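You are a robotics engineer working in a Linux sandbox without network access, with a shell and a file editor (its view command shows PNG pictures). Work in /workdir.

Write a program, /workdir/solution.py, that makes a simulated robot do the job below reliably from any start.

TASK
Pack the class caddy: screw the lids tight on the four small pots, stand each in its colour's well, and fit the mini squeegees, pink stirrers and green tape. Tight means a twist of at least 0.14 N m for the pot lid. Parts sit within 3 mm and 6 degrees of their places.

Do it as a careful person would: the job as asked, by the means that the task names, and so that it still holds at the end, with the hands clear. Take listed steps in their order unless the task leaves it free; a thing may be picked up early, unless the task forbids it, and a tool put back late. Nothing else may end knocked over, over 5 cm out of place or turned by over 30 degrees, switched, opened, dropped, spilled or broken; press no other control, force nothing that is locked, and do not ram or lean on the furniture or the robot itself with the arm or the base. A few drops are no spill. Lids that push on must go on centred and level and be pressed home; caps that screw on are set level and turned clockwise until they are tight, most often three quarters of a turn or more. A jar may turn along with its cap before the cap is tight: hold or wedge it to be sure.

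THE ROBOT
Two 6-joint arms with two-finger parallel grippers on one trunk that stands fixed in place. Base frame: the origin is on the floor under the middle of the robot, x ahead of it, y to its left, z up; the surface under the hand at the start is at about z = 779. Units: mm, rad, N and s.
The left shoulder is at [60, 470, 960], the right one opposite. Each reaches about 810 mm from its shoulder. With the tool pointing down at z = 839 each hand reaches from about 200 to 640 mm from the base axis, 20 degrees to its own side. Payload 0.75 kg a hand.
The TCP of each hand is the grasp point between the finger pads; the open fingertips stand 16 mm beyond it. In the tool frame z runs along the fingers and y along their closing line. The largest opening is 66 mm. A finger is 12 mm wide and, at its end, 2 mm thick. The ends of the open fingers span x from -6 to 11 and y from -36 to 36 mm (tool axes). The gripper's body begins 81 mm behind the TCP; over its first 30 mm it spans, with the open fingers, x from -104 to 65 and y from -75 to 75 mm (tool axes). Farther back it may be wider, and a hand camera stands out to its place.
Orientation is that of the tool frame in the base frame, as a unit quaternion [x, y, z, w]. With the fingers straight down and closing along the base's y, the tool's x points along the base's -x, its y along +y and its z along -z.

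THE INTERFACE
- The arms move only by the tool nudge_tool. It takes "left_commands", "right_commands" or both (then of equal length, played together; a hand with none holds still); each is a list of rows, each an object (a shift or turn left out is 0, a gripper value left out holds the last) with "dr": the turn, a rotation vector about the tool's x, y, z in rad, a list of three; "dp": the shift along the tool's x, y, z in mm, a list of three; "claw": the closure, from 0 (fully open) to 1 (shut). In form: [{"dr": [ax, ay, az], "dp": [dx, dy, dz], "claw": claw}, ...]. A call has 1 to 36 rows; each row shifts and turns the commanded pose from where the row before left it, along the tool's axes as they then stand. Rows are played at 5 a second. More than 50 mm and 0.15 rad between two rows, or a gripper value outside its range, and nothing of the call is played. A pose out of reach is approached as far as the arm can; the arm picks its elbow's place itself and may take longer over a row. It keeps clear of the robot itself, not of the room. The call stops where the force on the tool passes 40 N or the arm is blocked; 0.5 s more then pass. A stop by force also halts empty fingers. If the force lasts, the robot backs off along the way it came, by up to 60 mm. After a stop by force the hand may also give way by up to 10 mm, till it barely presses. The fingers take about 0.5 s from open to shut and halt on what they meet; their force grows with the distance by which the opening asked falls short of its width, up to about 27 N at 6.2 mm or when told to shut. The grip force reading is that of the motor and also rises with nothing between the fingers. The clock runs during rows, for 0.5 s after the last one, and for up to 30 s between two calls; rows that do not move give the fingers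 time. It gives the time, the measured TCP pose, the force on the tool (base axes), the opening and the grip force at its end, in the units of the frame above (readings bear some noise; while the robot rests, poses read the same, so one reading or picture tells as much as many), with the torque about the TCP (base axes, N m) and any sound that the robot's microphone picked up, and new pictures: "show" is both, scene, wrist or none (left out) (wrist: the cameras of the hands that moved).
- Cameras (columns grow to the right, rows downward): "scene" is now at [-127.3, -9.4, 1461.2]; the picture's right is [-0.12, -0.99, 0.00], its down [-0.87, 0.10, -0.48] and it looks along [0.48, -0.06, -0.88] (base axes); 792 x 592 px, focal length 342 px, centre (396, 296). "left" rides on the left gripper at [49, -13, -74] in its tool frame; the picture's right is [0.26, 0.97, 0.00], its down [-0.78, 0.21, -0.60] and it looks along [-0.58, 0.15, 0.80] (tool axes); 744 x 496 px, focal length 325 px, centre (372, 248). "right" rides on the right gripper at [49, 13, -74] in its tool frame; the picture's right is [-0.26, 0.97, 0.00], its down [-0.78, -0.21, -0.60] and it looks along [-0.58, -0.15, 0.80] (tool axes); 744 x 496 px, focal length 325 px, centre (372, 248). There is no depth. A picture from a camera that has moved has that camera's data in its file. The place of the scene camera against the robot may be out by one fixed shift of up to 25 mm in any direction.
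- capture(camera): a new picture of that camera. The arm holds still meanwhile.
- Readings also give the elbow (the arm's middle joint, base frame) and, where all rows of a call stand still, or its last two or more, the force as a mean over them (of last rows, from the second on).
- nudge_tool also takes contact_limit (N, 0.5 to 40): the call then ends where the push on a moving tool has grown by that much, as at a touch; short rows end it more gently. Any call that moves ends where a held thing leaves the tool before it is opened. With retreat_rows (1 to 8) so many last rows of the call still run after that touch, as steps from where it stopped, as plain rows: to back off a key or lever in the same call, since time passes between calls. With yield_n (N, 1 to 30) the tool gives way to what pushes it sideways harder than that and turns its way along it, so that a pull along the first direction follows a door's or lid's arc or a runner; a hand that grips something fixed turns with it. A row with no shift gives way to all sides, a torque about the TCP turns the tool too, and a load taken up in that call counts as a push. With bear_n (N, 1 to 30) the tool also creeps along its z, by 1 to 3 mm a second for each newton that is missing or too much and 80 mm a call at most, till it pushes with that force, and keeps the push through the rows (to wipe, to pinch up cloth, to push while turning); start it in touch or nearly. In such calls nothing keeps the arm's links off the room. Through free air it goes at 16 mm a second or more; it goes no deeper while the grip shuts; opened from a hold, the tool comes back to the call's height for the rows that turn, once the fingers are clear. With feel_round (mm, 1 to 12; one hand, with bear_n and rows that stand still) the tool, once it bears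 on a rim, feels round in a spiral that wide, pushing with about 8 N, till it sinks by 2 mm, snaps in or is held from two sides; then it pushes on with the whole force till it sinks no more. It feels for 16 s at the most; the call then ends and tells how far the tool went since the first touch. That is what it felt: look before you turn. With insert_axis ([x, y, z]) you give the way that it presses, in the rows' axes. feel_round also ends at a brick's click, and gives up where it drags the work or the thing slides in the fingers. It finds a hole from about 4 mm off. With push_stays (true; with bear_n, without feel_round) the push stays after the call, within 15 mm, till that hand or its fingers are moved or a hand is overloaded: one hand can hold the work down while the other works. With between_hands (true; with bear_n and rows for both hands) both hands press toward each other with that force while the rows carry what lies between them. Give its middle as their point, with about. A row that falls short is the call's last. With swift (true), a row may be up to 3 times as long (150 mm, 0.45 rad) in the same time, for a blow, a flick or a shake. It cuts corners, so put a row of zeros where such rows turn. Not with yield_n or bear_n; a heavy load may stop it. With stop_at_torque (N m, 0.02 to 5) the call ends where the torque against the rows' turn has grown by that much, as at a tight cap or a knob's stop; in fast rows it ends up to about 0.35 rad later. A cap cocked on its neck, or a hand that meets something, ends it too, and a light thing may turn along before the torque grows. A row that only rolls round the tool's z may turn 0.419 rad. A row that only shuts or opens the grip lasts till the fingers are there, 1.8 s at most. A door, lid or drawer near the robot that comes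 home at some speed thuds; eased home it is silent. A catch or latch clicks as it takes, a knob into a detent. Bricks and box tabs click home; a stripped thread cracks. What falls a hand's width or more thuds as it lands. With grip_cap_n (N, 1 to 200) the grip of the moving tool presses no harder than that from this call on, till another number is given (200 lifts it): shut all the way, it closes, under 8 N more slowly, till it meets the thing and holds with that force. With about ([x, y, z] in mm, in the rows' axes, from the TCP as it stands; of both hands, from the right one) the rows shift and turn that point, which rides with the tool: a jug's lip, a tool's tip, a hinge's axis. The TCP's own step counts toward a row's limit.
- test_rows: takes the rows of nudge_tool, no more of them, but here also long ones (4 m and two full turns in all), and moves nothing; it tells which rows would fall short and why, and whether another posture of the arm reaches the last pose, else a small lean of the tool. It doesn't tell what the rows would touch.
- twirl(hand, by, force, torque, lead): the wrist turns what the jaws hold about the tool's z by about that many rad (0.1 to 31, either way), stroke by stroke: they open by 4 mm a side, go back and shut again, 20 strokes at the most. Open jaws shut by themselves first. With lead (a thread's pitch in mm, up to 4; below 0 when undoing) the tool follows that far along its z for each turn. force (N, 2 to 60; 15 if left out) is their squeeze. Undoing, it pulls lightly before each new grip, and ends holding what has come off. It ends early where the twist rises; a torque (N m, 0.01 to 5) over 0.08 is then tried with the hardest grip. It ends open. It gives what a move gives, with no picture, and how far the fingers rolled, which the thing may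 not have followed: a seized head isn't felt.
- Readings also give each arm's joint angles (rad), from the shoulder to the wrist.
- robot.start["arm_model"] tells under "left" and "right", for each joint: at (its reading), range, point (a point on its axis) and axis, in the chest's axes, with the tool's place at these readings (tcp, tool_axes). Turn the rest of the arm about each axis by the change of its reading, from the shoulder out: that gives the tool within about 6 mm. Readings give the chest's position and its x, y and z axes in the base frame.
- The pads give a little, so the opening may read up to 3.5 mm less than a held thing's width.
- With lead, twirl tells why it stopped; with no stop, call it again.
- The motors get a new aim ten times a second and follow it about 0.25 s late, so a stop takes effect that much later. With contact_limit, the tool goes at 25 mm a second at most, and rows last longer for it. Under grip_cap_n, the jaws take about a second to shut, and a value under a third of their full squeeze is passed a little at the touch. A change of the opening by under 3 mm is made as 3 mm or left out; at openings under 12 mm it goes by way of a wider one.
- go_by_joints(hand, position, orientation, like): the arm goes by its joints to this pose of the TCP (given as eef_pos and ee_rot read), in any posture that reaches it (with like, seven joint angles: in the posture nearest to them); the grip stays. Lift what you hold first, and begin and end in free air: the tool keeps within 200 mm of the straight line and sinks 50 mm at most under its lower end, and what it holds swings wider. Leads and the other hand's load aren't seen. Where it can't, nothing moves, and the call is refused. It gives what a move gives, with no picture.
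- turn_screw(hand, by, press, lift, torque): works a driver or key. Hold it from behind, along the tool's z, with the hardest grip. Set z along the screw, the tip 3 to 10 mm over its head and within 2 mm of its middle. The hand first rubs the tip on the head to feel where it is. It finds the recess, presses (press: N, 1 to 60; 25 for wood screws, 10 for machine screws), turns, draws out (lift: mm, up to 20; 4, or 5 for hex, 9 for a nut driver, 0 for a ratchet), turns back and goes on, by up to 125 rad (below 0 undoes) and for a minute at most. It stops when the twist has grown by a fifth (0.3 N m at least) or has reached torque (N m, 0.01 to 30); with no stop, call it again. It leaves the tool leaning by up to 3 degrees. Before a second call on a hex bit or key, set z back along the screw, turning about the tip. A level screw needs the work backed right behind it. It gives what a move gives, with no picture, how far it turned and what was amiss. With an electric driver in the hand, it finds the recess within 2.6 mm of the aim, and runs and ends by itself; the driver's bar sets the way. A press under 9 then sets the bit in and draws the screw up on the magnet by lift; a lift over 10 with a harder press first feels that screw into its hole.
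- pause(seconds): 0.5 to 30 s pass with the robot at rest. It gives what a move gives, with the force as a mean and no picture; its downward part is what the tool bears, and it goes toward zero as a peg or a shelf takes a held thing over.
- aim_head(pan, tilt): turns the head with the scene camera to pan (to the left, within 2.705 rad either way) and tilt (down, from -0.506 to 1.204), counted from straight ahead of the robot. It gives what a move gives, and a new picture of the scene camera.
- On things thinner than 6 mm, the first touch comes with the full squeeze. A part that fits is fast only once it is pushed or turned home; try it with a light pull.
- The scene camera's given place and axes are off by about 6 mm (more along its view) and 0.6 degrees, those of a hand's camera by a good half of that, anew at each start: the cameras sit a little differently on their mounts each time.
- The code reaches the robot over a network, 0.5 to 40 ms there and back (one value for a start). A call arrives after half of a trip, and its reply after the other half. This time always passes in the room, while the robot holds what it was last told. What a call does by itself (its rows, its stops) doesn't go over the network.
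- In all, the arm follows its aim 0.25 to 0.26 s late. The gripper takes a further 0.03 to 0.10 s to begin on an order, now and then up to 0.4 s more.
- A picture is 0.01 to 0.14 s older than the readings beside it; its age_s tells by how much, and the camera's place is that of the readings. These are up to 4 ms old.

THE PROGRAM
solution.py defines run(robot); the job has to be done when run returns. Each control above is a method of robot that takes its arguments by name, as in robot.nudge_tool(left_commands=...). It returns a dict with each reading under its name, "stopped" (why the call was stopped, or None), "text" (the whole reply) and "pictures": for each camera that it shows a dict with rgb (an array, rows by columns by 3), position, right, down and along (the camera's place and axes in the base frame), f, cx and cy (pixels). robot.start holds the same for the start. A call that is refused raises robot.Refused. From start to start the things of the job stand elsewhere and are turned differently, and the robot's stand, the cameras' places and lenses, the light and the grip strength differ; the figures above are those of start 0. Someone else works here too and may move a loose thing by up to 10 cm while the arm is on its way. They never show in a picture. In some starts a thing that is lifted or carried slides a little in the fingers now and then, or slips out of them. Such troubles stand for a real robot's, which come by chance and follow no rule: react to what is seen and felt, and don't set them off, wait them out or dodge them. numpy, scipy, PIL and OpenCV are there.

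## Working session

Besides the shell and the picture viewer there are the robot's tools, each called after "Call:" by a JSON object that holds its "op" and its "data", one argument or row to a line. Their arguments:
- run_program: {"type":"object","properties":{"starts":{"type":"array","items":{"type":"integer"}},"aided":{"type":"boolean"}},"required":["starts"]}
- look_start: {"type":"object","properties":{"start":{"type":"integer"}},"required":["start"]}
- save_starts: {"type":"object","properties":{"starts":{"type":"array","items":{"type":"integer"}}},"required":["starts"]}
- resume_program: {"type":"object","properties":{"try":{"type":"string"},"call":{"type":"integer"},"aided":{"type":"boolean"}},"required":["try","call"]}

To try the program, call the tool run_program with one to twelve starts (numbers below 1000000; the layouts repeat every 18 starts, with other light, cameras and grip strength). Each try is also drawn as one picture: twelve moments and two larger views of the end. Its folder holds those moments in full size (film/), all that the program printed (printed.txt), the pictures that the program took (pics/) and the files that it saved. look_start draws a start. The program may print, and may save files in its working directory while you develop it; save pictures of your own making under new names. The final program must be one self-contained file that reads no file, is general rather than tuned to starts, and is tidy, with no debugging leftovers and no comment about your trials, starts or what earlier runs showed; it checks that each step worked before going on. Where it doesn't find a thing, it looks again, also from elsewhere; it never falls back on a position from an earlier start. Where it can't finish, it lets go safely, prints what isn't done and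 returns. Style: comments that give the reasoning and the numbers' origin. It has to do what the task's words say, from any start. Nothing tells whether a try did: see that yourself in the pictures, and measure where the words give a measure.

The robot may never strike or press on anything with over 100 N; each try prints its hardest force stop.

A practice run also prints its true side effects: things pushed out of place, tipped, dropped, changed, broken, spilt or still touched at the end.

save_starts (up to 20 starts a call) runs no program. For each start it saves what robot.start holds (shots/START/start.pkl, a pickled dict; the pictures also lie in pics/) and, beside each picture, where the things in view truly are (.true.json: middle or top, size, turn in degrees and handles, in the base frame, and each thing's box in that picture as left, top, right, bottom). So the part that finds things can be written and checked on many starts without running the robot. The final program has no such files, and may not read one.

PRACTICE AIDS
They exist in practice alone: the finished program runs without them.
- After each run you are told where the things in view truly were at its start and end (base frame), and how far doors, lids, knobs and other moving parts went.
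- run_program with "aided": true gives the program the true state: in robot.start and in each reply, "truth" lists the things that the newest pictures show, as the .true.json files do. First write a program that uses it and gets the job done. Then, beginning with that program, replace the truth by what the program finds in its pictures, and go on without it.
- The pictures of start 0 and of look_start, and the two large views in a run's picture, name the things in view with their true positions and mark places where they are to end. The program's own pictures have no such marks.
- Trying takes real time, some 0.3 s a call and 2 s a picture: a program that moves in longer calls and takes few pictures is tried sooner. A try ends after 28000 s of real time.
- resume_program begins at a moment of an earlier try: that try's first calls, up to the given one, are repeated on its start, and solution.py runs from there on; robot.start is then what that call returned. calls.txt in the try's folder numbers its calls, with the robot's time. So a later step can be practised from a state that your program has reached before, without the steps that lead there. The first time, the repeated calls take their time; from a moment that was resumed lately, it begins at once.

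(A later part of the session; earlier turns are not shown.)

```bash
cd /workdir/dev/src; cat e_view.py f_sight.py
```

```text
# ---------------------------------------------------------------------------------------------
# Pictures
# ---------------------------------------------------------------------------------------------

# A pixel's tone is three log ratios: blue to red, green to both of these, and its brightness to
# the table's. The table's wood also serves as the white balance. These are bounds on the tones.
WOOD, WOOD_BOUNDS = np.array([-0.5, 0, 0]), np.array([(-0.95, -0.12, 4.45), (-0.3, 0.1, 5.5)])
TONES = {"red": ((-9, -9, -9), (-0.6, -0.2, -0.25)), "yellow": ((-9, 0.13, -9), (-0.42, 9, 9)),
         "white": ((-0.32, -0.1, -0.2), (0.05, 0.1, 9)), "blue": ((0.04, -0.12, -0.7), (9, 0.14, 9)),
         "lid": ((-0.7, -0.14, -9), (0.35, 0.12, -0.38)), "tape": ((-0.55, 0.14, -9), (0.15, 9, 9)),
         "squeegee": ((0.1, 0.14, -9), (9, 9, 9)), "stirrer": ((-0.95, -9, -0.95), (0, -0.15, 9))}
WORK_AREA = np.array([450, 0, TABLE, 360])  # a disc of table within reach: its middle and radius


def finger_wedges(width):
    """Hulls of the two fingers as their camera sees them, in the tool frame."""
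    sections = [((-3, 10), 2.5, 16.5), ((-13, 31), 24, -55)]  # span in x, thickness, z
    return [np.array([[x, side * (width / 2 + y), z] for span, thickness, z in sections
                      for x in span for y in (0, thickness)]) for side in (-1, 1)]


class View:
    """A picture with the pose of its camera, and a mask of what is hidden in it."""

    def __init__(self, picture, camera):
        self.rgb = picture["rgb"]
        self.colour = cv2.GaussianBlur(self.rgb.astype(np.float32), (0, 0), 0.6)
        self.focal = picture["f"]
        self.centre = np.array([picture["cx"], picture["cy"]]) - 0.5  # pixels count from their middles
        self.hidden = np.zeros(self.rgb.shape[:2], np.uint8)
        self.camera = camera
        red, green, blue = np.moveaxis(np.log(self.colour + 12), -1, 0)  # 12 keeps grain out of the darks
        tone = np.dstack([blue - red, green - (red + blue) / 2, (red + green + blue) / 3])
        probes = np.mgrid[:tone.shape[1]:4, :tone.shape[0]:4].reshape(2, -1).T
        places, tones = self.at_height(probes, TABLE), tone[probes[:, 1], probes[:, 0]]
        is_wood = np.all((tones > WOOD_BOUNDS[0]) & (tones < WOOD_BOUNDS[1]), 1)
        is_wood &= length(places - WORK_AREA[:3]) < WORK_AREA[3]
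        cast = np.median(tones[is_wood] if is_wood.any() else WOOD_BOUNDS, 0) - WOOD
        unclipped = np.clip((255 - self.colour.max(-1, keepdims=True)) / 50, [0, 0, 1], 1)  # glare has no cast
        self.tone = tone - cast * unclipped
        self.likenesses = {}

    def likeness(self, name):
        """For each pixel, from 0 to 1, whether it has this colour."""
        if name not in self.likenesses:
            low, high = TONES[name]
            inside = np.minimum(self.tone - low, high - self.tone) / [0.12, 0.08, 0.3]
            self.likenesses[name] = np.clip(0.5 + inside.min(-1), 0, 1).astype(np.float32)
        return self.likenesses[name]

    def project(self, points, pose=np.eye(4)):
        seen = carry(inverse(self.camera) @ pose, points)
        return seen[..., :2] / np.maximum(seen[..., 2:], 1.0) * self.focal + self.centre

    def at_height(self, pixels, z):
        rays = np.insert((pixels - self.centre) / self.focal, 2, 1.0, -1) @ self.camera[:3, :3].T
        return origin(self.camera) + rays * (z - self.camera[Z, 3]) / np.minimum(rays[..., 2:], -1e-3)

    def hull(self, points, pose=np.eye(4)):
        return cv2.convexHull(np.clip(self.project(points, pose), -4000, 4000).round().astype(np.int32))

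    def hide(self, points, pose, margin=3):
        hull = self.hull(points, pose)
        cv2.fillConvexPoly(self.hidden, hull, 1)
        cv2.polylines(self.hidden, [hull], True, 1, 2 * margin)

    def without(self, things, margin=3):
        """The same view with these things hidden too."""
        view = copy.copy(self)
        view.hidden = self.hidden.copy()
        for thing in things:
            view.hide(thing.shape.points, thing.pose, margin)
        return view

    def shows(self, pixels):
        rows, columns = self.hidden.shape
        inside = np.all((pixels > 3) & (pixels < [columns - 4, rows - 4]), -1)
        return inside & (sample(self.hidden, pixels, cv2.INTER_NEAREST) == 0)


def hand_view(arm):
    view = View(arm.robot.capture(camera=arm.side)["pictures"][arm.side], arm.camera(arm.q))
    for wedge in finger_wedges(arm.width):
        view.hide(wedge, arm.pose)
    view.hidden[int(0.8 * len(view.hidden)):] = 1  # the fingers' roots fill the lowest fifth
    return view


def sample(image, pixels, method=cv2.INTER_LINEAR):
    rows = pixels.astype(np.float32).reshape(-1, pixels.shape[-2], 2)
    values = [cv2.remap(image, batch, None, method, borderMode=cv2.BORDER_REPLICATE)
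              for batch in np.array_split(rows, len(rows) // 30000 + 1)]  # remap takes 32767 rows at most
    return np.concatenate(values).reshape(pixels.shape[:-1] + image.shape[2:])


def strongest_step(image, pixels, normals, span, contrast):
    """Search across an outline for the edge: where it is, to a part of a pixel, and how strong.
    contrast rates the colour steps (inside less outside) along each line of search."""
    offsets = np.arange(-span - 1, span + 1.01, 0.5)
    profile = sample(image, pixels[:, None] + offsets[:, None] * normals[:, None])
    score = contrast(profile[:, :-2] - profile[:, 2:])
    best, each = np.argmax(score[:, 1:-1], 1) + 1, np.arange(len(pixels))
    before, peak, after = score[each, best - 1], score[each, best], score[each, best + 1]
    offset = offsets[best + 1] + 0.25 * (before - after) / np.minimum(before - 2 * peak + after, -1e-6)
    is_peak = (peak >= before) & (peak >= after)
    return pixels + np.where(is_peak, offset, 0)[:, None] * normals, np.where(is_peak, peak, 0)


class Fit:
    """A model's pose, fitted to edges in a view. find_edges(pose, span) gives the model's points
    in view, the edges found for them, the normals there and the weights (0: no edge). spread says
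    how far the pose may differ from the guess, as a step in the guess's axes."""

    def __init__(self, view, guess, spread, find_edges, spans, start=None):
        pose = guess if start is None else start
        prior = np.diag(1 / np.square(spread))
        self.support, self.count, self.information = 0.0, 0, np.zeros((6, 6))
        nudges = np.array([step_pose(step) for step in 1e-4 * np.eye(6)])
        for span in spans:
            points, edges, normals, weights = find_edges(pose, span)
            if np.count_nonzero(weights) < 8:
                self.support, self.count = 0.0, 0
                break
            for _ in range(4):
                misfit = np.sum((view.project(points, pose) - edges) * normals, -1)
                slope = (np.sum((view.project(points, pose @ nudges) - edges) * normals, -1) - misfit).T / 1e-4
                # Cauchy weights shed edges that belong to something else.
                trust = weights / (1 + (misfit / (0.25 * span)) ** 2) / max(0.25 * span, 1.0) ** 2
                self.information = slope.T @ (trust[:, None] * slope)
                pull = slope.T @ (trust * misfit) + prior @ step_between(guess, pose)
                pose = pose @ step_pose(-np.linalg.solve(self.information + prior, pull))
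            self.count = np.count_nonzero((weights > 0) & (np.abs(misfit) < 1.0))
            self.support = self.count / len(points)
        self.pose = pose


# ---------------------------------------------------------------------------------------------
# Seeing the caddy
# ---------------------------------------------------------------------------------------------

# The way that red, green and blue change from the wood to each painted ring, and to a dark slot.
RING_STEPS = unit(np.array([[-0.15, -0.9, -0.3], [0.3, 0.55, 0.1], [0.3, 0.6, 1.1], [-0.3, 0.3, 1.1]]))
SLOT_STEP = unit(np.array([-1.0, -1.0, -0.8]))


def caddy_marks():
    """Points along the edges on the caddy's top, with outward normals and colour steps.
    The top's own outline is wood against wood, so it has no step (zero)."""
    marks = []
    for (x, y), step in zip(WELLS.values(), RING_STEPS):
        marks += [(RING_RADIUS * normal + [x, y, 0], normal, step) for normal in circle(1, 0)]
    oblongs = [(centre, SLOT_SIZE[kind], SLOT_STEP) for kind in SLOTS for centre in SLOTS[kind]]
    for centre, size, step in oblongs + [((0, 0), CADDY_SIZE, np.zeros(3))]:
        for along, side in itertools.product((X, Y), (-1, 1)):
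            normal, half = side * np.eye(3)[1 - along], size[along] / 2 - 1.2  # keep off the corners
            middle = np.r_[centre, 0] + normal * size[1 - along] / 2
            marks += [(middle + offset * np.eye(3)[along], normal, step)
                      for offset in np.linspace(-half, half, int(2 * np.sqrt(size[along])))]
    return [np.array(column) for column in zip(*marks)]


MARKS, MARK_NORMALS, MARK_STEPS = caddy_marks()
PAINTED = MARK_STEPS.any(1)


def best_caddy_pose(view, poses):
    """Of many poses, the one at which the rings and slots stand out most from the wood."""
    tone = cv2.GaussianBlur(np.log(view.colour + 12), (0, 0), 1.2)
    scores = []
    for batch in np.array_split(poses, len(poses) // 500 + 1):
        inner, outer = (view.project((MARKS + side * 2.2 * MARK_NORMALS)[PAINTED], batch) for side in (-1, 1))
        steps = np.sum((sample(tone, inner) - sample(tone, outer)) * MARK_STEPS[PAINTED], -1)
        scores.append(np.sum(np.clip(steps, -0.4, 0.4) * view.shows(inner), -1))
    return poses[np.argmax(np.concatenate(scores))]


def fit_caddy(view, guess, spread, start=None, spans=(8, 6, 4, 3, 2, 2), weights=np.ones(len(MARKS))):
    def find_edges(pose, span):
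        pixels = view.project(MARKS, pose)
        along = unit(view.project(MARKS + 0.1 * np.cross(MARK_NORMALS, [0, 0, 1]), pose) - pixels)
        normals = np.stack([along[:, 1], -along[:, 0]], 1)
        use = view.shows(pixels) & (weights > 0) & (PAINTED | (span <= 3))  # the outline is easily confused
        if not use.any():
            return MARKS[use], pixels[use], normals[use], weights[use]
        edges, strength = strongest_step(
            view.colour, pixels[use], normals[use], span,
            lambda steps: np.where(PAINTED[use, None], np.sum(steps * MARK_STEPS[use, None], -1), length(steps)))
        return MARKS[use], edges, normals[use], weights[use] * (strength > 6)  # 6 is above the grain

    return Fit(view, guess, np.array(spread, float), find_edges, spans, start)


# ---------------------------------------------------------------------------------------------
# Seeing the loose things
# ---------------------------------------------------------------------------------------------

def outline(view, thing, poses, count, floor):
    """For each part of a thing: points spread evenly along its outline in the view, their pixels,
    the outward normals, and which of them show (those below floor are inside a holder)."""
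    directions = circle(1, 0, count)[:, :2].T
    extents = [view.project(part, poses) @ directions for part in thing.shape.parts]
    for part, extent, tone in zip(thing.shape.parts, extents, thing.tones):
        corners = part[np.argmax(extent, -2)]
        sides = np.diff(view.project(np.concatenate([corners, corners[:, :1]], 1), poses), axis=1)
        ends = np.cumsum(length(sides), 1)
        along = ends[:, -1:] * (np.arange(count) + 0.5) / count
        side = np.arange(len(poses))[:, None], np.sum(ends[:, None] < along[..., None], -1)
        share = ((ends[side] - along) / np.maximum(length(sides)[side], 1e-9))[..., None]
        points = share * corners[side] + (1 - share) * np.roll(corners, -1, 1)[side]
        pixels = view.project(points, poses)
        shows = view.shows(pixels) & (carry(poses, points)[..., Z] > floor)
        for other in extents:
            if other is not extent and tone != "lid":  # a lid stands out against its pot too
                shows &= np.any(pixels @ directions > other.max(1)[:, None], -1)
        yield points, pixels, unit(sides[side])[..., ::-1] * [1, -1], shows


def match(view, thing, poses, floor=0.0):
    """How well a thing would fit at each pose, up to 1: its colour just inside its outline and
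    not just outside. The worst half of the outline counts again, as the corner of something large
    fits on one half only."""
    halves = np.array([np.roll(np.arange(24) < 12, first) for first in range(24)], float)
    scores = []
    for batch in np.array_split(poses, len(poses) // 1000 + 1):
        offset = np.maximum(2 * view.focal / length(origin(batch) - origin(view.camera)), 1.6)[:, None, None]
        parts = []
        for tone, (_, pixels, normals, shows) in zip(thing.tones, outline(view, thing, batch, 24, floor)):
            inner, outer = (sample(view.likeness(tone), pixels + k * offset * normals) for k in (-1, 1.3))
            by_half = (((inner - outer) * shows) @ halves + 0.3) / (shows @ halves + 1)  # unseen: a weak fit
            parts.append((by_half.mean(1) + by_half.min(1)) / 2)
        scores.append(np.mean(parts, 0))
    return np.concatenate(scores)


def worth_matching(view, thing, poses):
    """A quick test for many poses: is the thing's colour there at all?"""
    top = thing.shape.parts[-1]
    probes = 0.7 * top[::len(top) // 8] + 0.3 * top.mean(0)
    return sample(view.likeness(thing.tones[-1]), view.project(probes, poses)).mean(1) > 0.3


def fit_thing(view, thing, guess, spread, start=None, floor=0.0, spans=(9, 6, 4, 3, 2, 2)):
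    # The colour's own step says precisely where an edge is, and the likeness that it is the right one.
    images = [np.dstack([view.colour, cv2.GaussianBlur(view.likeness(tone), (0, 0), 1.5)]) for tone in thing.tones]

    def contrast(steps):
        return length(steps[..., :3]) * np.sqrt(np.clip(4 * steps[..., 3], 0, 1))

    def find_edges(pose, span):
        found = []
        for image, part in zip(images, outline(view, thing, pose[None], 96, floor)):
            points, pixels, normals, shows = (column[0] for column in part)
            edges, strength = strongest_step(image, pixels, normals, span, contrast)
            found.append([column[shows] for column in (points, edges, normals, 1.0 * (strength > 3))])
        return [np.concatenate(column) for column in zip(*found)]

    return Fit(view, guess, np.array(spread, float), find_edges, spans, start)


TABLE_GRID = grid((180, 760), (-560, 560), 4)  # all of the table that the arms can reach


def find_caddy(view):
    """The caddy anywhere on the table: likely places of its yellow ring, then any turn about those."""
    places = TABLE_GRID @ shift(z=CADDY_TOP)
    ring, beyond = (sample(view.likeness("yellow"), view.project(circle(radius, 0, 16), places)).mean(1)
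                    for radius in (RING_RADIUS - 3, RING_RADIUS + 6))
    poses = combine(places[np.argsort(beyond - ring)[:60]], spins(180)) @ inverse(shift(*WELLS["yellow"]))
    return best_caddy_pose(view, poses)
```

```bash
cd /workdir/dev/src; cat g_world.py h_calib.py i_survey.py
```

```text
# ---------------------------------------------------------------------------------------------
# What stands where, and ways through it
# ---------------------------------------------------------------------------------------------

# The hand behind the fingers, in the tool frame (the task's figures, split up as the pictures
# show it): the fingers' rail, the cameras on either side of it, the motor and the wrist.
HAND_BOXES = [((-30, -75, -111), (42, 75, -81)), ((-104, -23, -138), (-30, 23, -94)),
              ((36, -35, -115), (66, 35, -74)), ((-35, -35, -215), (35, 35, -111))]
FINGERTIP = 16.0
FURNITURE = [Box(np.eye(4), (-500, -1500, 0), (1500, 1500, TABLE)),
             Box(np.eye(4), (-500, -1500, 0), (165, 1500, 836))]  # the robot's own platform
# The robot bars its hands from here, going by where it believes them to be (found with test_rows).
BARRED = Box(np.eye(4), (-500, -1500, 0), (180, 1500, 836))
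HEADROOM = Box(np.eye(4), (0, -1500, 0), (1500, 1500, TABLE + 115))  # stirrers stand 90 mm high
PARKED = np.array([0.2, -0.15, 1.7, 0.0, 1.6, 0.0])  # high and aside, out of the head camera's sight
PASSING_GAP = 18.0  # a fast arm strays by about a centimetre


def balls_filling(low, high, radius, margin):
    """Balls (x, y, z, radius) on a grid that fill a box."""
    low, high = np.asarray(low, float), np.asarray(high, float)
    radius = min(radius, np.min(high - low) / 2)
    axes = [np.linspace(a + radius, b - radius, int((b - a - 2 * radius) / (1.6 * radius) + 1.9))
            for a, b in zip(low, high)]
    return np.array([[*centre, radius + margin] for centre in itertools.product(*axes)])


BODY_BALLS = np.vstack([balls_filling(low, high, 35, 6) for low, high in HAND_BOXES])


def hand_balls(width):
    """The hand as balls. The fingers are wedges; their margin grows toward the wrist."""
    balls = [BODY_BALLS]
    for back, side in itertools.product((1.5, 6, 12, 20, 30, 42, 56, 72), (-1, 1)):
        half = 1 + 0.16 * back
        count = 4 if back < 25 else 3
        balls.append([[x, side * (width / 2 + half), FINGERTIP - back, half + 0.07 * back]
                      for x in np.linspace(-6 - 0.1 * back + half, 10.5 + 0.29 * back - half, count)])
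    return np.vstack(balls)


def shape_balls(shape):
    balls = np.vstack([balls_filling(part.min(0), part.max(0), 8, 1) for part in shape.parts])
    if shape.is_round:  # draw the corners in
        out = length(balls[:, :2])
        balls[:, :2] *= np.minimum((shape.width / 2 + 1 - balls[:, 3]) / np.maximum(out, 1), 1)[:, None]
    return balls


def gaps(poses, balls, boxes):
    """The least gap between the balls and each box (last axis), at each pose of the balls' frame."""
    centres = carry(poses, balls[:, :3])
    return np.stack([np.min(box.distance(centres) - balls[:, 3], -1) for box in boxes], -1)


class Thing:
    def __init__(self, kind, shape, colour=None):
        self.kind, self.shape, self.colour = kind, shape, colour
        self.name = f"{colour} {kind}" if colour else kind
        self.tones = [colour or kind] * len(shape.parts)
        self.pose = None  # None: not found
        self.grasp = None  # while it is held, its pose in the tool frame
        self.tight = False  # of a pot: its lid is on and tight
        self.seats = []  # where it may go, as poses in the caddy's frame
        self.slot = None  # while it stands in the drying block, its pose in the block's frame
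        self.seat = None  # once it is in the caddy, its pose in the caddy's frame
        self.packed = False  # it has been seen to sit right there

    def reshape(self, shape):
        """A pot has gained or lost its lid."""
        self.pose = self.pose @ shift(z=shape.grip_height - self.shape.grip_height)
        self.shape, self.tones = shape, [self.colour, "lid" if shape is SHUT_POT else self.colour]

    def clearest(self):
        """What to look for: of a shut pot the lid, as its well has the pot's own colour."""
        return Thing("lid", LID) if self.shape is SHUT_POT else self

    def floor(self):
        """The level below which it is hidden in its holder."""
        if self.seat is not None and self.kind != "tape":
            return CADDY_TOP + 1.5
        return 0.0 if self.slot is None else TABLE + BLOCK_SIZE[Z] + 1.5


class World:
    def __init__(self, arms):
        self.arms = arms
        self.caddy = self.block = None
        self.area = None  # the part of the table that is known to be good for putting things down
        self.pots = [Thing("pot", OPEN_POT, colour) for colour in COLOURS]
        self.lids = [Thing("lid", LID) for _ in COLOURS]
        self.squeegees = [Thing("squeegee", SQUEEGEE) for _ in SLOTS["squeegee"]]
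        self.stirrers = [Thing("stirrer", STIRRER) for _ in SLOTS["stirrer"]]
        self.tape = Thing("tape", TAPE)
        self.tape.seats = [shift(*PEG, TAPE.grip_height)]
        for pot in self.pots:
            pot.seats = [shift(*WELLS[pot.colour], SHUT_POT.grip_height - HOLE_DEPTH)]
        for parts in self.squeegees, self.stirrers:
            kind, height = parts[0].kind, parts[0].shape.grip_height
            seats = [shift(*slot, height - HOLE_DEPTH) for slot in SLOTS[kind]]
            for part, slot in zip(parts, BLOCK_SLOTS[kind]):
                part.seats, part.slot = seats, shift(*slot, height - BLOCK_DEPTH)

    @property
    def things(self):
        return self.pots + self.lids + self.squeegees + self.stirrers + [self.tape]

    def standing(self, but=()):
        """The things that are known to be on the table or in a holder."""
        return [thing for thing in self.things if thing.pose is not None and thing.grasp is None and thing not in but]

    def set_caddy(self, pose):
        self.caddy = flat(pose, CADDY_TOP)
        for thing in self.things:
            if thing.seat is not None:
                thing.pose = self.caddy @ thing.seat

    def set_block(self, pose):
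        self.block = pose
        for thing in self.things:
            if thing.slot is not None:
                thing.pose = pose @ thing.slot

    def holders(self):
        boxes = [Box(pose, size * [-0.5, -0.5, -1], size * [0.5, 0.5, 0])
                 for pose, size in ((self.caddy, CADDY_SIZE), (self.block, BLOCK_SIZE)) if pose is not None]
        return boxes + ([] if self.caddy is None else PEG_SHAPE.boxes(self.caddy @ shift(*PEG, PEG_SHAPE.grip_height)))

    def obstacles(self, but=()):
        return FURNITURE + self.holders() + [box for thing in self.standing(but) for box in thing.shape.boxes(thing.pose)]

    def room(self, thing, poses):
        """The gap between a thing at these poses and all else on the table."""
        boxes = self.obstacles(but=[thing])[len(FURNITURE):]
        return gaps(poses, shape_balls(thing.shape), boxes).min(-1)

    def other(self, arm):
        return self.arms[arm is self.arms[0]]

    @staticmethod
    def balls(arm):
        """The hand, with what it holds."""
        if arm.load is None:
            return hand_balls(arm.width)
        load = shape_balls(arm.load.shape)
        return np.vstack([hand_balls(arm.width), np.c_[carry(arm.load.grasp, load[:, :3]), load[:, 3]]])

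    @staticmethod
    def arm_boxes(arm, q):
        tool, finger = arm.tool(q), arm.width / 2
        return ([Box(tool, low, high) for low, high in HAND_BOXES]
                + [Box(tool, (-14, -finger - 26, -81), (34, finger + 26, -25)),
                   Box(tool, (-10, -finger - 15, -25), (22, finger + 15, FINGERTIP)),
                   Box(arm.elbow(q), (-40, -40, -40), (40, 40, FOREARM + 40), rounded=True)])

    def travel(self, arm, goal, extra=()):
        """Take an arm to these joint angles by the lowest way that passes everything. Going
        straight in joint space keeps it within its ranges; low, a thing that slips out falls least."""
        if not reached(goal):
            raise Setback(f"the {arm.side} arm does not reach there")
        balls, other = self.balls(arm), self.other(arm)
        boxes = self.obstacles() + self.arm_boxes(other, other.q) + list(extra)
        if other.load is not None:
            boxes += other.load.shape.boxes(other.pose @ other.load.grasp)
        ends = arm.tool(np.array([arm.q, goal]))
        heights = origin(ends)[:, Z]
        ways = [np.array([arm.q, goal])]
        for rise in (0, 15, 30, 50, 75, 105, 140, 180):
            raised = arm.solve(shift(z=heights.max() + rise - heights) @ ends, pull_in=True)
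            ways += [np.array([arm.q, *raised, goal])] if reached(raised).all() else []
        best, best_lack = None, np.inf
        for way in ways:
            path = np.vstack([np.linspace(a, b, int(np.abs(b - a).max() / 0.025) + 2) for a, b in zip(way, way[1:])])
            poses = arm.tool(path)
            gap = np.c_[gaps(poses, balls, boxes), gaps(arm.believed(path), hand_balls(arm.width), [BARRED])]
            run = np.r_[0, np.cumsum(length(np.diff(origin(poses), axis=0)))][:, None]
            # Near its ends the way may be as close to something as the ends themselves are.
            needed = np.minimum(np.minimum(gap[0] + 0.3 * run, gap[-1] + 0.3 * (run[-1] - run)) - 2, PASSING_GAP)
            lack = np.max(needed - gap)
            if lack < best_lack and np.all(gap > np.minimum(needed, 4)):
                best, best_lack = way, lack
            if best_lack <= 0:
                break
        if best is None:
            raise Setback(f"the {arm.side} arm has no free way")
        # The arm trails its aim and would cut the corners, so each leg is a move of its own.
        for before, q in zip(best, best[1:]):
            if np.abs(q - before).max() > 0.001:
                arm.follow([q], pace=0.7 if arm.load else 1.0)

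    def viewpoints(self, arm, point, scatter, distances, count=1500):
        """Postures, well above everything, from which a point shows over the fingers."""
        random = np.random.default_rng(0)
        draw = lambda low, high: random.uniform(low, high, count)
        target = point + scatter * np.stack([draw(-0.4, 0.4), draw(-1, 1), np.zeros(count)], 1)
        heading = np.arctan2(*(target - arm.shoulder)[:, [Y, X]].T) + draw(-1.2, 1.2)
        tool = turn(Z, heading) @ turn(Y, -draw(-0.3, 0.9)) @ DOWN @ turn(Z, draw(-2.8, 2.8))
        sight = unit(np.array([0, -0.4, 1])) * draw(*distances)[:, None]  # the picture's upper middle
        tool[:, :3, 3] = target - carry(tool @ arm.mount, sight[:, None])[:, 0]
        q, other = arm.solve(tool), self.other(arm)
        clear = gaps(tool, hand_balls(OPEN), [HEADROOM] + self.arm_boxes(other, other.q)).min(-1) > 10
        return q[reached(q) & clear & (np.abs(q[:, SWIVEL]) < 1.4) & (q[:, WRIST] > 0.4)]

    def look_down_on(self, point, arms, distances):
        """The steepest view of a point that one of these hands can get."""
        ways = [(apart(arm.camera(q), shift(*point)), arm, q) for arm in arms
                for q in self.viewpoints(arm, point, 20, distances)]
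        if not ways:
            raise Setback("no hand can look there")
        _, arm, q = min(ways, key=lambda way: way[0])
        self.park(self.other(arm))
        self.travel(arm, q, [HEADROOM])
        return hand_view(arm)

    def park(self, arm):
        if not is_parked(arm):
            self.travel(arm, parked(arm))


def parked(arm):
    return PARKED * [-np.sign(arm.shoulder[Y]), 1, 1, 1, 1, 1]


def is_parked(arm):
    return np.abs(arm.q - parked(arm)).max() < 0.1


def flat(pose, z):
    """A pose laid level at a given height."""
    return shift(*origin(pose)[:2], z) @ turn(Z, yaw_of(pose))


# ---------------------------------------------------------------------------------------------
# Calibration
# ---------------------------------------------------------------------------------------------

class Calibration:
    """The arms' readings are out by up to 25 mm and 8 degrees, but in the same way all through a
    job. Each hand looks at the caddy from several postures, and the errors of both arms are
    fitted together with the caddy's place, so that all these looks agree."""

    LOOKS = 8  # six numbers each, for an arm's 17 unknowns
    CADDY_SPREAD = np.array([15, 15, 0.04])  # the head camera's doubt in x, y and yaw
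    LOOK_FLOOR = np.array([0.25, 0.25, 0.25, 0.002, 0.002, 0.0015])  # no look is trusted beyond this

    def __init__(self, world):
        self.world, self.first_caddy = world, world.caddy
        self.looks = {arm: [] for arm in world.arms}
        self.unknowns = np.zeros(2 * len(ERROR_SPREAD) + 3)  # each in units of its spread
        self.covariance = np.eye(len(self.unknowns))
        self.random = np.random.default_rng(0)

    def adopt(self, unknowns):
        for arm, errors in zip(self.world.arms, unknowns[:-3].reshape(2, -1)):
            arm.set_errors(errors * ERROR_SPREAD)
        x, y, yaw = unknowns[-3:] * self.CADDY_SPREAD
        self.world.caddy = self.first_caddy @ shift(x, y) @ turn(Z, yaw)

    def expected(self, arm, q):
        return inverse(arm.camera(q)) @ self.world.caddy

    def slopes(self, arm, q):
        """How the caddy, as seen from these postures, changes with each unknown."""
        before, columns = self.expected(arm, q), []
        for change in 1e-3 * np.eye(len(self.unknowns)):
            self.adopt(self.unknowns + change)
            columns.append(step_between(before, self.expected(arm, q)) / 1e-3)
        self.adopt(self.unknowns)
        return np.stack(columns, -1)

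    def misfits(self, unknowns):
        self.adopt(unknowns)
        rows = [unknowns]
        for arm, looks in self.looks.items():
            if looks:
                q, seen, weights = map(np.array, zip(*looks))
                rows.append((weights @ step_between(seen, self.expected(arm, q))[..., None]).ravel())
        return np.concatenate(rows)

    def look(self, arm):
        view = hand_view(arm)
        slope = self.slopes(arm, arm.q)
        doubt = slope @ self.covariance @ slope.T + np.diag(np.square(4 * self.LOOK_FLOOR))
        steps = self.random.multivariate_normal(np.zeros(6), 2 * doubt, 15000)
        tries = shift(*steps[:, :3].T) @ turn(X, steps[:, 3]) @ turn(Y, steps[:, 4]) @ turn(Z, steps[:, 5])
        start = best_caddy_pose(view, self.world.caddy @ tries)
        fit = fit_caddy(view, self.world.caddy, [40, 40, 40, 0.2, 0.2, 0.2], start)
        if fit.support < 0.6 or fit.count < 100:
            return False
        doubt = np.linalg.inv(fit.information) + np.diag(np.square(self.LOOK_FLOOR))
        self.looks[arm].append((arm.q, inverse(view.camera) @ fit.pose, np.linalg.inv(np.linalg.cholesky(doubt))))
        solution = least_squares(self.misfits, self.unknowns, loss="soft_l1", f_scale=2, max_nfev=12)
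        self.unknowns, self.covariance = solution.x, np.linalg.inv(solution.jac.T @ solution.jac)
        self.adopt(self.unknowns)
        return True

    def run(self):
        for arm in self.world.arms:
            postures = self.world.viewpoints(arm, origin(self.world.caddy @ shift(y=-15)), 50, (190, 290))
            for _ in range(2 * self.LOOKS):
                if len(self.looks[arm]) == self.LOOKS or not len(postures):
                    break
                # The next posture is the one with most to tell, for the way that it takes.
                slopes = self.slopes(arm, postures) / self.LOOK_FLOOR[:, None]
                gain = np.linalg.slogdet(np.eye(6) + slopes @ self.covariance @ np.swapaxes(slopes, 1, 2))[1]
                best = np.argmax(gain - 0.3 * np.abs(postures - arm.q).max(1))
                self.world.travel(arm, postures[best], [HEADROOM])
                postures = np.delete(postures, best, 0)
                self.look(arm)
            self.world.park(arm)
            if len(self.looks[arm]) < self.LOOKS - 2:
                raise Setback(f"the {arm.side} hand could not make out the caddy")
        if np.sqrt(np.mean(np.square(self.misfits(self.unknowns)))) > 3:
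            raise Setback("the looks at the caddy disagree; it may have been moved")


# ---------------------------------------------------------------------------------------------
# Surveying the table
# ---------------------------------------------------------------------------------------------

class Survey:
    """Keeps the world's picture of the table up to date, to within a few mm."""

    HEAD_AIMS = [(0.0, 0.95), (0.3, 0.85), (-0.3, 0.85)]  # pan and tilt
    CADDY_SPREAD = [20, 20, 15, 0.012, 0.012, 0.05]  # the head camera's error, as the task gives it
    FOUND, STILL_THERE = 0.26, 0.12  # matches; bare table gives about 0

    def __init__(self, robot, world):
        self.robot, self.world = robot, world
        self.head_aim, self.head_error = self.HEAD_AIMS[0], np.eye(4)
        self.false_leads = []  # (kind, pose) that a close look did not bear out

    def head_view(self):
        for arm in self.world.arms:
            self.world.park(arm)
        picture = self.robot.aim_head(pan=self.head_aim[0], tilt=self.head_aim[1])["pictures"]["scene"]
        return View(picture, self.head_error @ camera_reading(picture))

    def begin(self):
        """Find the caddy, calibrate the arms on it, and bring the head camera into line with them."""
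        self.head_error = np.eye(4)
        for self.head_aim in self.HEAD_AIMS:
            view = self.head_view()
            fit = fit_caddy(view, find_caddy(view), self.CADDY_SPREAD, spans=(3, 2, 2, 2))
            if fit.support > 0.6:
                break
        else:
            raise Setback("the caddy is not in sight")
        middle = view.at_height(view.project(np.zeros((1, 3)), fit.pose), CADDY_TOP)[0]
        self.world.set_caddy(shift(*middle) @ turn(Z, yaw_of(fit.pose)))
        Calibration(self.world).run()
        fit = fit_caddy(self.head_view(), fit.pose, self.CADDY_SPREAD, spans=(3, 2, 2, 2))
        if fit.support < 0.6:
            raise Setback("the caddy was moved during the calibration")
        self.head_error = self.world.caddy @ inverse(fit.pose)

    def update(self):
        """Look over the table with the head. What it misses, the hands look for from above."""
        world, view = self.world, self.head_view()
        self.check_caddy(view)
        for thing in world.things:
            if thing.slot is not None and thing.pose is None and world.block is not None:
                thing.pose = world.block @ thing.slot
            if thing.packed: say('  packed',thing.name,self.still_there(view, thing)) if not self.still_there(view, thing) else 0
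        loose = [thing for thing in world.things if thing.seat is None and thing.grasp is None]
        lost = [thing for thing in loose if not self.still_there(view, thing)]
        racked = [thing for thing in loose if thing.slot is not None]
        if racked and all(thing in lost for thing in racked) and self.find_block(view, racked):
            lost = [thing for thing in lost if thing not in racked]
        near = {thing: world.caddy if thing.pose is None else thing.pose for thing in lost}
        for thing in lost:
            thing.pose = None
        for view in itertools.chain([view], self.hand_views()):
            for thing in lost:
                if thing.pose is None:
                    self.locate(view, thing, near[thing])
            if all(thing.pose is not None for thing in lost):
                break
        if world.area is None:
            world.area = Delaunay(np.vstack([carry(thing.pose, circle(22, 0))[:, :2] for thing in world.standing()]
                                            + [carry(world.caddy, MARKS)[:, :2]]))

    def hand_views(self):
        for arm in self.world.arms:
            side = np.sign(arm.shoulder[Y])
            for x, y in (-130, 40), (-110, 230), (70, 210):  # round the caddy, on the arm's side
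                with suppress(Setback):
                    point = np.r_[origin(self.world.caddy)[:2] + [x, side * y], TABLE]
                    yield self.world.look_down_on(point, [arm], (260, 340))

    def check_caddy(self, view):
        world, spread = self.world, [20, 20, 0.5, 0.003, 0.003, 0.1]
        fit = fit_caddy(view.without(world.standing(), 1), world.caddy, spread, spans=(2, 2, 2))
        if fit.support < 0.6:
            poses = world.caddy @ combine(grid((-120, 120), (-120, 120), 4), turn(Z, np.linspace(-0.3, 0.3, 13)))
            moved = fit_caddy(view, best_caddy_pose(view, poses), spread, spans=(3, 2, 2, 2))
            fit = max(fit, moved, key=lambda each: each.count)
        if np.abs(carry(fit.pose, MARKS) - carry(world.caddy, MARKS)).max() > 4:
            world.set_caddy(fit.pose)

    def still_there(self, view, thing):
        if thing.pose is None:
            return False
        poses = grid((-20, 20), (-20, 20), 4) @ thing.pose
        scores, near = match(view, thing.clearest() if thing.seat is not None else thing, poses, thing.floor()), apart(poses, thing.pose) < 9
        return scores[near].max() > max(self.STILL_THERE, 0.7 * scores.max())

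    def find_block(self, view, racked):
        """The block is wood on wood, so it is found by the parts that stand in it."""
        top, first = TABLE + BLOCK_SIZE[Z], racked[0]
        places = TABLE_GRID @ shift(z=top + first.slot[Z, 3])
        places = places[sample(view.likeness(first.kind), view.project(np.zeros((1, 3)), places))[:, 0] > 0.3]
        poses = combine(places, spins(72)) @ inverse(first.slot)
        for thing in racked:
            poses = poses[worth_matching(view, thing, poses @ thing.slot)] if len(poses) else poses
        if not len(poses):
            return False
        scores = np.mean([match(view, thing, poses @ thing.slot, top + 1.5) for thing in racked], 0)
        if self.world.block is not None:  # one or two parts say little about its turn
            scores -= 0.1 * np.abs(yaw_of(inverse(self.world.block) @ poses))
        if scores.max() < self.FOUND:
            return False
        self.world.set_block(poses[np.argmax(scores)])
        return True

    def locate(self, view, thing, near):
        """Search the whole table for a thing. From afar a round one looks alike standing or lying,
        so that is left to the close look before it is gripped."""
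        if thing.slot is not None and self.world.block is None:
            self.find_block(view, [part for part in self.world.things if part.slot is not None])
            return
        attitudes = [thing.shape.upright] if thing.shape.is_round else spins(24) @ thing.shape.lying
        poses = np.concatenate([each[worth_matching(view, thing, each)] for each in (TABLE_GRID @ a for a in attitudes)])
        for name, lead in self.false_leads:
            poses = poses[(apart(poses, lead) > 20) | (name != thing.name)]
        if len(poses):
            scores = match(view, thing, poses)
            poses, scores = poses[scores > self.FOUND], scores[scores > self.FOUND]
        if len(poses):
            free = self.world.room(thing, poses) > -8
            if free.any():  # of equal matches, the nearer is the likelier
                thing.pose = poses[free][np.argmax((scores - apart(poses, near) / 4000)[free])]
                thing.slot = None
```

```bash
cd /workdir/dev/src; cat j_plan.py k_hands.py
```

```text
# ---------------------------------------------------------------------------------------------
# Planning grips
# ---------------------------------------------------------------------------------------------
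# Many a thing is out of reach of the arm that can get to its place, or can be gripped there only
# in another way than where it stands. It is then put down on the way and gripped anew.

PAD = shift(0.5, 0, 9)  # where a thing is held: 7 mm from the fingertips, in the middle of the pads
UPRIGHT = frame(np.zeros(3), [[0, 1, 0], [1, 0, 0], [0, 0, -1]])  # a thing hanging straight in the fingers
GRASPS = PAD @ turn(Y, np.radians(np.arange(-67.5, 68, 7.5))) @ UPRIGHT
TIP_GAP = 1.5  # the fingertips keep this far off the surface
LOOK_BACK, LIFT = 48.0, 34.0  # room needed back along the fingers, for a look, and straight up
RELEASE = 7.0  # the fingers open by only this much to let go, so as not to push the neighbours
RELAY_COST = 8.0  # costs count roughly as so many per cent of risk
TIP_BALLS = hand_balls(40)[hand_balls(40)[:, Z] > 8]


def lean_of(grasp):
    """How far a held thing's foot points from the fingers' line toward the camera's side."""
    return np.arctan2(-grasp[..., X, Z], -grasp[..., Z, Z])


def any_grip(arm, grasp):
    return 0.0


def opening_for(thing):
    return min(thing.shape.width + (20 if thing.seat is None else RELEASE), OPEN)


def clear_of(tool, level):
    """The tool pose(s), raised where the fingertips would touch a surface."""
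    lowest = np.min(carry(tool, TIP_BALLS[:, :3])[..., Z] - TIP_BALLS[:, 3], -1)
    return shift(z=np.maximum(level + TIP_GAP - lowest, 0)) @ tool


def shortfall(value, enough):
    """A cost that rises from 0, where there is enough of something, to 6 where there is none."""
    return np.where(value > 0, 6 * np.square(np.maximum(1 - value / enough, 0)), np.inf)


def strain(arm, tools):
    """The cost of a posture near the joints' limits, the worst over the first axis."""
    q = arm.solve(tools)
    margins = np.minimum(q - JOINT_MIN, JOINT_MAX - q)
    cost = shortfall(margins - 0.03, 0.25).sum(-1).max(0) + np.square(q[0, ..., SWIVEL] / 1.5)
    return np.where(np.abs(q - q[0]).max((0, -1)) < 0.9, cost, np.inf)  # no flip of the wrist


def crowding(arm, tools, width, boxes, level=TABLE):
    """The cost of coming close to things, the worst over the first axis. The body is farther
    from the camera's sight than the fingers are, so it gets more room."""
    boxes = [box for box in boxes if box.distance(origin(tools)).min() < 240]
    fingers = gaps(tools, hand_balls(width)[len(BODY_BALLS):], boxes).min(0)
    body = gaps(tools, BODY_BALLS, boxes).min(0)
    barred = gaps(arm.believed(arm.solve(tools)), hand_balls(width), [BARRED]).min(0)
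    enough = np.array([TIP_GAP if box.top <= level + 0.1 else 9 for box in boxes])  # the tips work just over level
    return (shortfall(fingers, enough) + shortfall(body - 2, 14)).sum(-1) + shortfall(barred[..., 0], 6)


def comings_and_goings(tool):
    return np.stack([tool, tool @ shift(z=-LOOK_BACK), shift(z=LIFT) @ tool, tool @ shift(z=-LOOK_BACK / 2)])


def free_places(world, thing):
    """Where a thing can be put down, with a cost for standing close to others."""
    shape = thing.shape
    spots = grid((180, 720), (-450, 450), 25 if shape.is_round else 35)
    places = spots @ shape.upright if shape.is_round else combine(spots, spins(12) @ shape.lying)
    corners = carry(places, shape.points[::len(shape.points) // 16])[..., :2]
    places = places[np.all(world.area.find_simplex(corners) >= 0, 1)]
    costs = shortfall(world.room(thing, places) - 6, 50)
    return places[costs < np.inf], costs[costs < np.inf]


class Leg:
    """The first leg of the best way to take a thing to a goal: which arm, and its tool's poses
    at the start and at the end. level is the surface at the goal, and preference(arm, grasp) an
    extra cost of arriving there like that. With rest, a held thing has to be put down first."""

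    START, GOAL = 0, 1

    def __init__(self, world, thing, goal, level, preference, rest=False):
        hands = [(arm, grasp) for arm in world.arms for grasp in GRASPS]
        held = [(arm, thing.grasp) for arm in world.arms if arm.load is thing]
        hands += held
        relays, tolls = free_places(world, thing)
        if held and not thing.shape.is_round:  # held too straight to be laid flat, it is let go at a slant
            slanted = relays @ turn(X, -0.55)
            relays = np.concatenate([relays, shift(z=TABLE - thing.shape.foot(slanted)) @ slanted])
            tolls = np.r_[tolls, tolls + 4 * RELAY_COST]
        places = np.concatenate([[thing.pose, goal], relays])
        tolls = np.r_[np.inf, 0, tolls + RELAY_COST]
        levels = np.r_[max(TABLE, thing.shape.foot(thing.pose)), level, np.full(len(relays), TABLE)]

        # Axes of tools and costs: place, hand, turn of the thing about its own axis.
        tools = np.stack([clear_of(places[:, None] @ thing.shape.alike @ inverse(grasp), levels[:, None])
                          for _, grasp in hands], 1)
        tilts = np.pi - tilt_of(tools)
        costs = np.where(tilts < 1.2, np.square(tilts / (0.3 if thing.shape is OPEN_POT else 0.8)), np.inf)
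        for i, (arm, grasp) in enumerate(hands):
            open_ = costs[:, i] < np.inf
            costs[:, i][open_] += strain(arm, comings_and_goings(tools[:, i][open_])[:3])
            costs[self.GOAL, i] += preference(arm, grasp)
        if held:
            costs[self.START], costs[self.START, -1] = np.inf, 0
            costs[self.GOAL, -1] += np.inf if rest else 0

        # Crowding is slow to reckon, so it is added only at places that a best route calls at.
        checked, boxes = {self.START} if held else set(), world.obstacles(but=[thing])
        while True:
            route, hand = self.best_route(costs.min(-1), tolls, thing)
            if checked.issuperset(route):
                break
            for place, arm in itertools.product(set(route) - checked, world.arms):
                open_ = (costs[place] < np.inf) & [[each is arm] for each, _ in hands]
                width = thing.shape.width + RELEASE if place == self.GOAL else opening_for(thing)
                if open_.any():
                    costs[place][open_] += crowding(arm, comings_and_goings(tools[place][open_]), width, boxes, levels[place])
            checked.update(route)

        self.arm, self.is_last = hands[hand][0], route[1] == self.GOAL
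        q = self.arm.q
        ends = []
        for place in route[len(held):2]:  # of equally good turns, the one that the arm is nearest to
            postures = np.nan_to_num(self.arm.solve(tools[place, hand]))
            spin = np.argmin(costs[place, hand] + 0.3 * np.abs(postures - q).max(-1))
            q = postures[spin]
            ends.append((tools[place, hand, spin], places[place] @ thing.shape.alike[spin]))
        (self.pick, _), (self.place, self.pose) = ends[0], ends[-1]

    def best_route(self, costs, tolls, thing):
        to_go = np.where(np.arange(len(costs)) == self.GOAL, 0, np.inf)
        for _ in range(4):
            arriving = costs + (tolls + to_go)[:, None]
            leaving = costs + arriving.min(0)
            to_go = leaving.min(1)
            to_go[self.GOAL] = 0
        if to_go[self.START] == np.inf:
            raise Setback(f"no grip takes the {thing.name} to its place")
        route = [self.START]
        while route[-1] != self.GOAL:
            route.append(np.argmin(arriving[:, np.argmin(leaving[route[-1]])]))
        self.cost = to_go[self.START]
        return route, np.argmin(leaving[self.START])


# ---------------------------------------------------------------------------------------------
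# Handling things
# ---------------------------------------------------------------------------------------------

# How far a thing may be from where it is expected, as a step in its own axes.
SPREAD_UPRIGHT = [10, 10, 0.7, 0.005, 0.005, 0.01]
SPREAD_IN_HOLDER = [10, 10, 0.7, 0.06, 0.02, 0.06]
SPREAD_LYING = [10, 0.7, 10, 0.01, 0.3, 0.01]
SPREAD_HELD = [0.4, 0.7, 2.5, 0.1, 0.012, 0.012]  # the pads leave it three ways to slide
GOOD_FIT = 0.4  # the share of an outline that must lie on edges; labels and glare take the rest


def best_fit(view, thing, tries, spread, floor=0.0):
    """Fit a thing, beginning at the best of many poses; None if it is not there."""
    tries = tries[worth_matching(view, thing, tries)] if len(tries) > 1000 else tries
    if not len(tries):
        return None
    fit = fit_thing(view, thing, tries[np.argmax(match(view, thing, tries, floor))], spread, floor=floor)
    return fit if fit.support > GOOD_FIT and match(view, thing, fit.pose[None], floor)[0] > 0.15 else None


class Hands:
    def __init__(self, world, survey):
        self.world, self.survey = world, survey

    def sight(self, view, thing):
        """Find a standing thing in a close view, to a part of a mm, and tell how it stands."""
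        shape, pose, eye = thing.shape, thing.pose, origin(view.camera)
        view = view.without(other for other in self.world.standing(but=[thing])
                            if length(origin(other.pose) - eye) < length(origin(pose) - eye))
        nearby, middle = grid((-24, 24), (-24, 24), 3), shape.points.mean(0)
        if thing.slot is not None or thing.seat is not None:
            guesses = [(combine(nearby, pose @ turn(Z, np.array([-0.15, 0, 0.15]))), SPREAD_IN_HOLDER)]
        else:
            there = nearby @ shift(*carry(pose, middle[None])[0, :2]) @ turn(Z, yaw_of(pose))
            lying = spins(24) @ shift(*-carry(shape.lying, middle[None])[0, :2]) @ shape.lying
            same_way = np.abs(yaw_of(lying)) < np.pi / 2
            guesses = ([(there @ shape.upright, SPREAD_UPRIGHT), (combine(there, lying), SPREAD_LYING)] if shape.is_round
                       else [(combine(there, lying[way]), SPREAD_LYING) for way in (same_way, ~same_way)])
        seen = thing if thing.seat is None else thing.clearest()
        fits = [fit for tries, spread in guesses if (fit := best_fit(view, seen, tries, spread, thing.floor()))]
        if not fits:
            self.survey.false_leads.append((thing.name, pose))
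            thing.pose = thing.seat = None
            raise Setback(f"the {thing.name} is not where it was seen")
        found = max(fits, key=lambda fit: fit.support - 0.1 * (shape.is_round and tilt_of(fit.pose) > 1)).pose
        if thing.slot is not None:  # the block and the other parts in it go along
            self.world.set_block(shift(*origin(found - self.world.block @ thing.slot)[:2]) @ self.world.block)
        thing.pose = found

    def check_hold(self, arm):
        if not arm.holds(arm.load.shape):
            raise Setback(f"the {arm.load.name} is not in the {arm.side} hand")

    def sight_load(self, view, arm, floor=0.0):
        """Measure how the thing sits in the fingers, since it may have slid."""
        thing, seen = arm.load, arm.load.clearest()
        self.check_hold(arm)
        guess = arm.pose @ thing.grasp
        # A long thing's sides fit at any lean, and only its foot tells, so several leans are tried.
        fit = max((fit_thing(view, seen, guess, SPREAD_HELD, guess @ turn(X, lean), floor)
                   for lean in (0, -0.08, 0.08, -0.16, 0.16)), key=lambda each: each.count)
        if fit.support < 0.75:
            slides = turn(Y, np.pi / 2) @ grid((-12, 12), (-12, 12), 2) @ turn(Y, -np.pi / 2)
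            tries = guess @ combine(slides, turn(X, np.linspace(-0.6, 0.6, 25)))
            slid = best_fit(view, seen, tries, SPREAD_HELD, floor)
            fit = slid if slid and slid.count > 1.2 * fit.count else fit
        if fit.support > GOOD_FIT:
            if seen is not thing:  # the rest of it is now known well enough to find its edges
                fit = fit_thing(view, thing, fit.pose, SPREAD_HELD, floor=floor, spans=(3, 2, 2))
            thing.grasp = inverse(arm.pose) @ fit.pose
        view.hide(thing.shape.points, arm.pose @ thing.grasp)

    def pick(self, arm, thing, tool):
        """Grip a thing and lift it clear. False if it stands otherwise than the plan has it."""
        world, planned = self.world, thing.pose
        world.park(world.other(arm))
        arm.grip(opening_for(thing))
        world.travel(arm, arm.solve(tool @ shift(z=-LOOK_BACK)))
        self.sight(hand_view(arm), thing)
        change = step_between(planned, thing.pose)
        if length(change[:3]) > 8 or length(change[3:]) > 0.15:
            return False
        # The tool takes over the thing's place and heading; a tilt of the fit is mostly error.
        tool = thing.pose @ inverse(planned) @ tool
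        tool = clear_of(tool, max(TABLE, thing.shape.foot(thing.pose)) - 0.01)
        arm.slide(tool @ shift(z=-18))
        arm.settle(tool, 1.5)
        if step_between(arm.pose, tool)[Z] > 3.5:
            raise Setback(f"the fingers met something on their way to the {thing.name}")
        arm.grip(thing.shape.width - 5 if thing is world.tape else 0)  # the tape's card core may give
        grasp = inverse(arm.pose) @ thing.pose
        square = shift(grasp[X, 3], 0, grasp[Z, 3]) @ turn(Y, lean_of(grasp)) @ UPRIGHT
        if not arm.holds(thing.shape):
            raise Setback(f"the {arm.side} hand missed the {thing.name}")
        # What is in the caddy is only taken to be set upright, so it stays in its hole.
        rise = 3 if thing.seat is not None else 15 + BLOCK_DEPTH * (thing.slot is not None)
        arm.load, thing.grasp, thing.slot, thing.seat = thing, square, None, None
        arm.slide(shift(z=rise) @ arm.pose)
        self.check_hold(arm)
        self.survey.false_leads = [lead for lead in self.survey.false_leads if lead[0] != thing.name]
        return True

    def let_go(self, arm):
        thing = arm.load
        arm.relax()
        thing.pose = arm.pose @ thing.grasp
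        arm.grip(thing.shape.width + RELEASE)
        arm.load = thing.grasp = None
        arm.slide(arm.pose @ shift(z=-LOOK_BACK))

    def put_down(self, arm, pose):
        thing, world = arm.load, self.world
        world.travel(arm, arm.solve(shift(z=20) @ pose @ inverse(thing.grasp)))
        self.sight_load(hand_view(arm), arm)
        tool = clear_of(pose @ inverse(thing.grasp), TABLE)
        arm.slide(shift(z=5) @ tool)
        arm.settle(shift(z=-1) @ tool, (4, 4, 2))
        self.let_go(arm)
        thing.pose = shift(*(origin(thing.pose) - origin(pose))[:2]) @ pose

    def set_aside(self, arm):
        """Put what a hand holds down at a free place nearby."""
        thing = arm.load
        places, tolls = free_places(self.world, thing)
        tolls += apart(places, arm.pose) / 100
        self.put_down(arm, Leg(self.world, thing, places[np.argmin(tolls)], TABLE, any_grip, rest=True).pose)

    def back_off(self, arm):
        """After a setback, get a hand clear of what it was working on."""
        arm.play([{}])  # for a fresh reading of the fingers
        thing = arm.load
        if thing is not None and not arm.holds(thing.shape):
            thing.pose = shift(*origin(arm.pose)[:2]) @ thing.shape.lying  # where to search first
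            arm.load = thing.grasp = None
        try:
            if arm.load is not None and not is_parked(arm):
                arm.slide(shift(z=LIFT) @ arm.pose)
            elif not is_parked(arm):
                arm.grip(arm.width + RELEASE)
                arm.slide(arm.pose @ shift(z=-LOOK_BACK))
        finally:
            arm.agree_on_aim()

    def easiest(self, things, goal, level, preference):
        """Of things that are alike, the one that is easiest to take to the goal."""
        costs, trouble = {}, Setback(f"no {things[0].name} is in sight")
        for thing in things:
            if thing.grasp is not None:
                return thing
            if thing.pose is not None:
                try:
                    costs[thing] = Leg(self.world, thing, goal, level, preference).cost
                except Setback as setback:  # hemmed in for now
                    trouble = setback
        if not costs:
            raise trouble
        return min(costs, key=costs.get)

    def bring(self, thing, goal, level, preference):
        """Get a thing into a hand that can take it to the goal. Gives the last leg of its way."""
        for arm in self.world.arms:
            if arm.load not in (None, thing):
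                self.set_aside(arm)
        for _ in range(12):
            leg = Leg(self.world, thing, goal, level, preference)
            if thing.grasp is None:
                self.pick(leg.arm, thing, leg.pick)
            elif leg.is_last:
                return leg
            else:
                self.put_down(leg.arm, leg.pose)
        raise Setback(f"the {thing.name} would not sit right in a hand")
```

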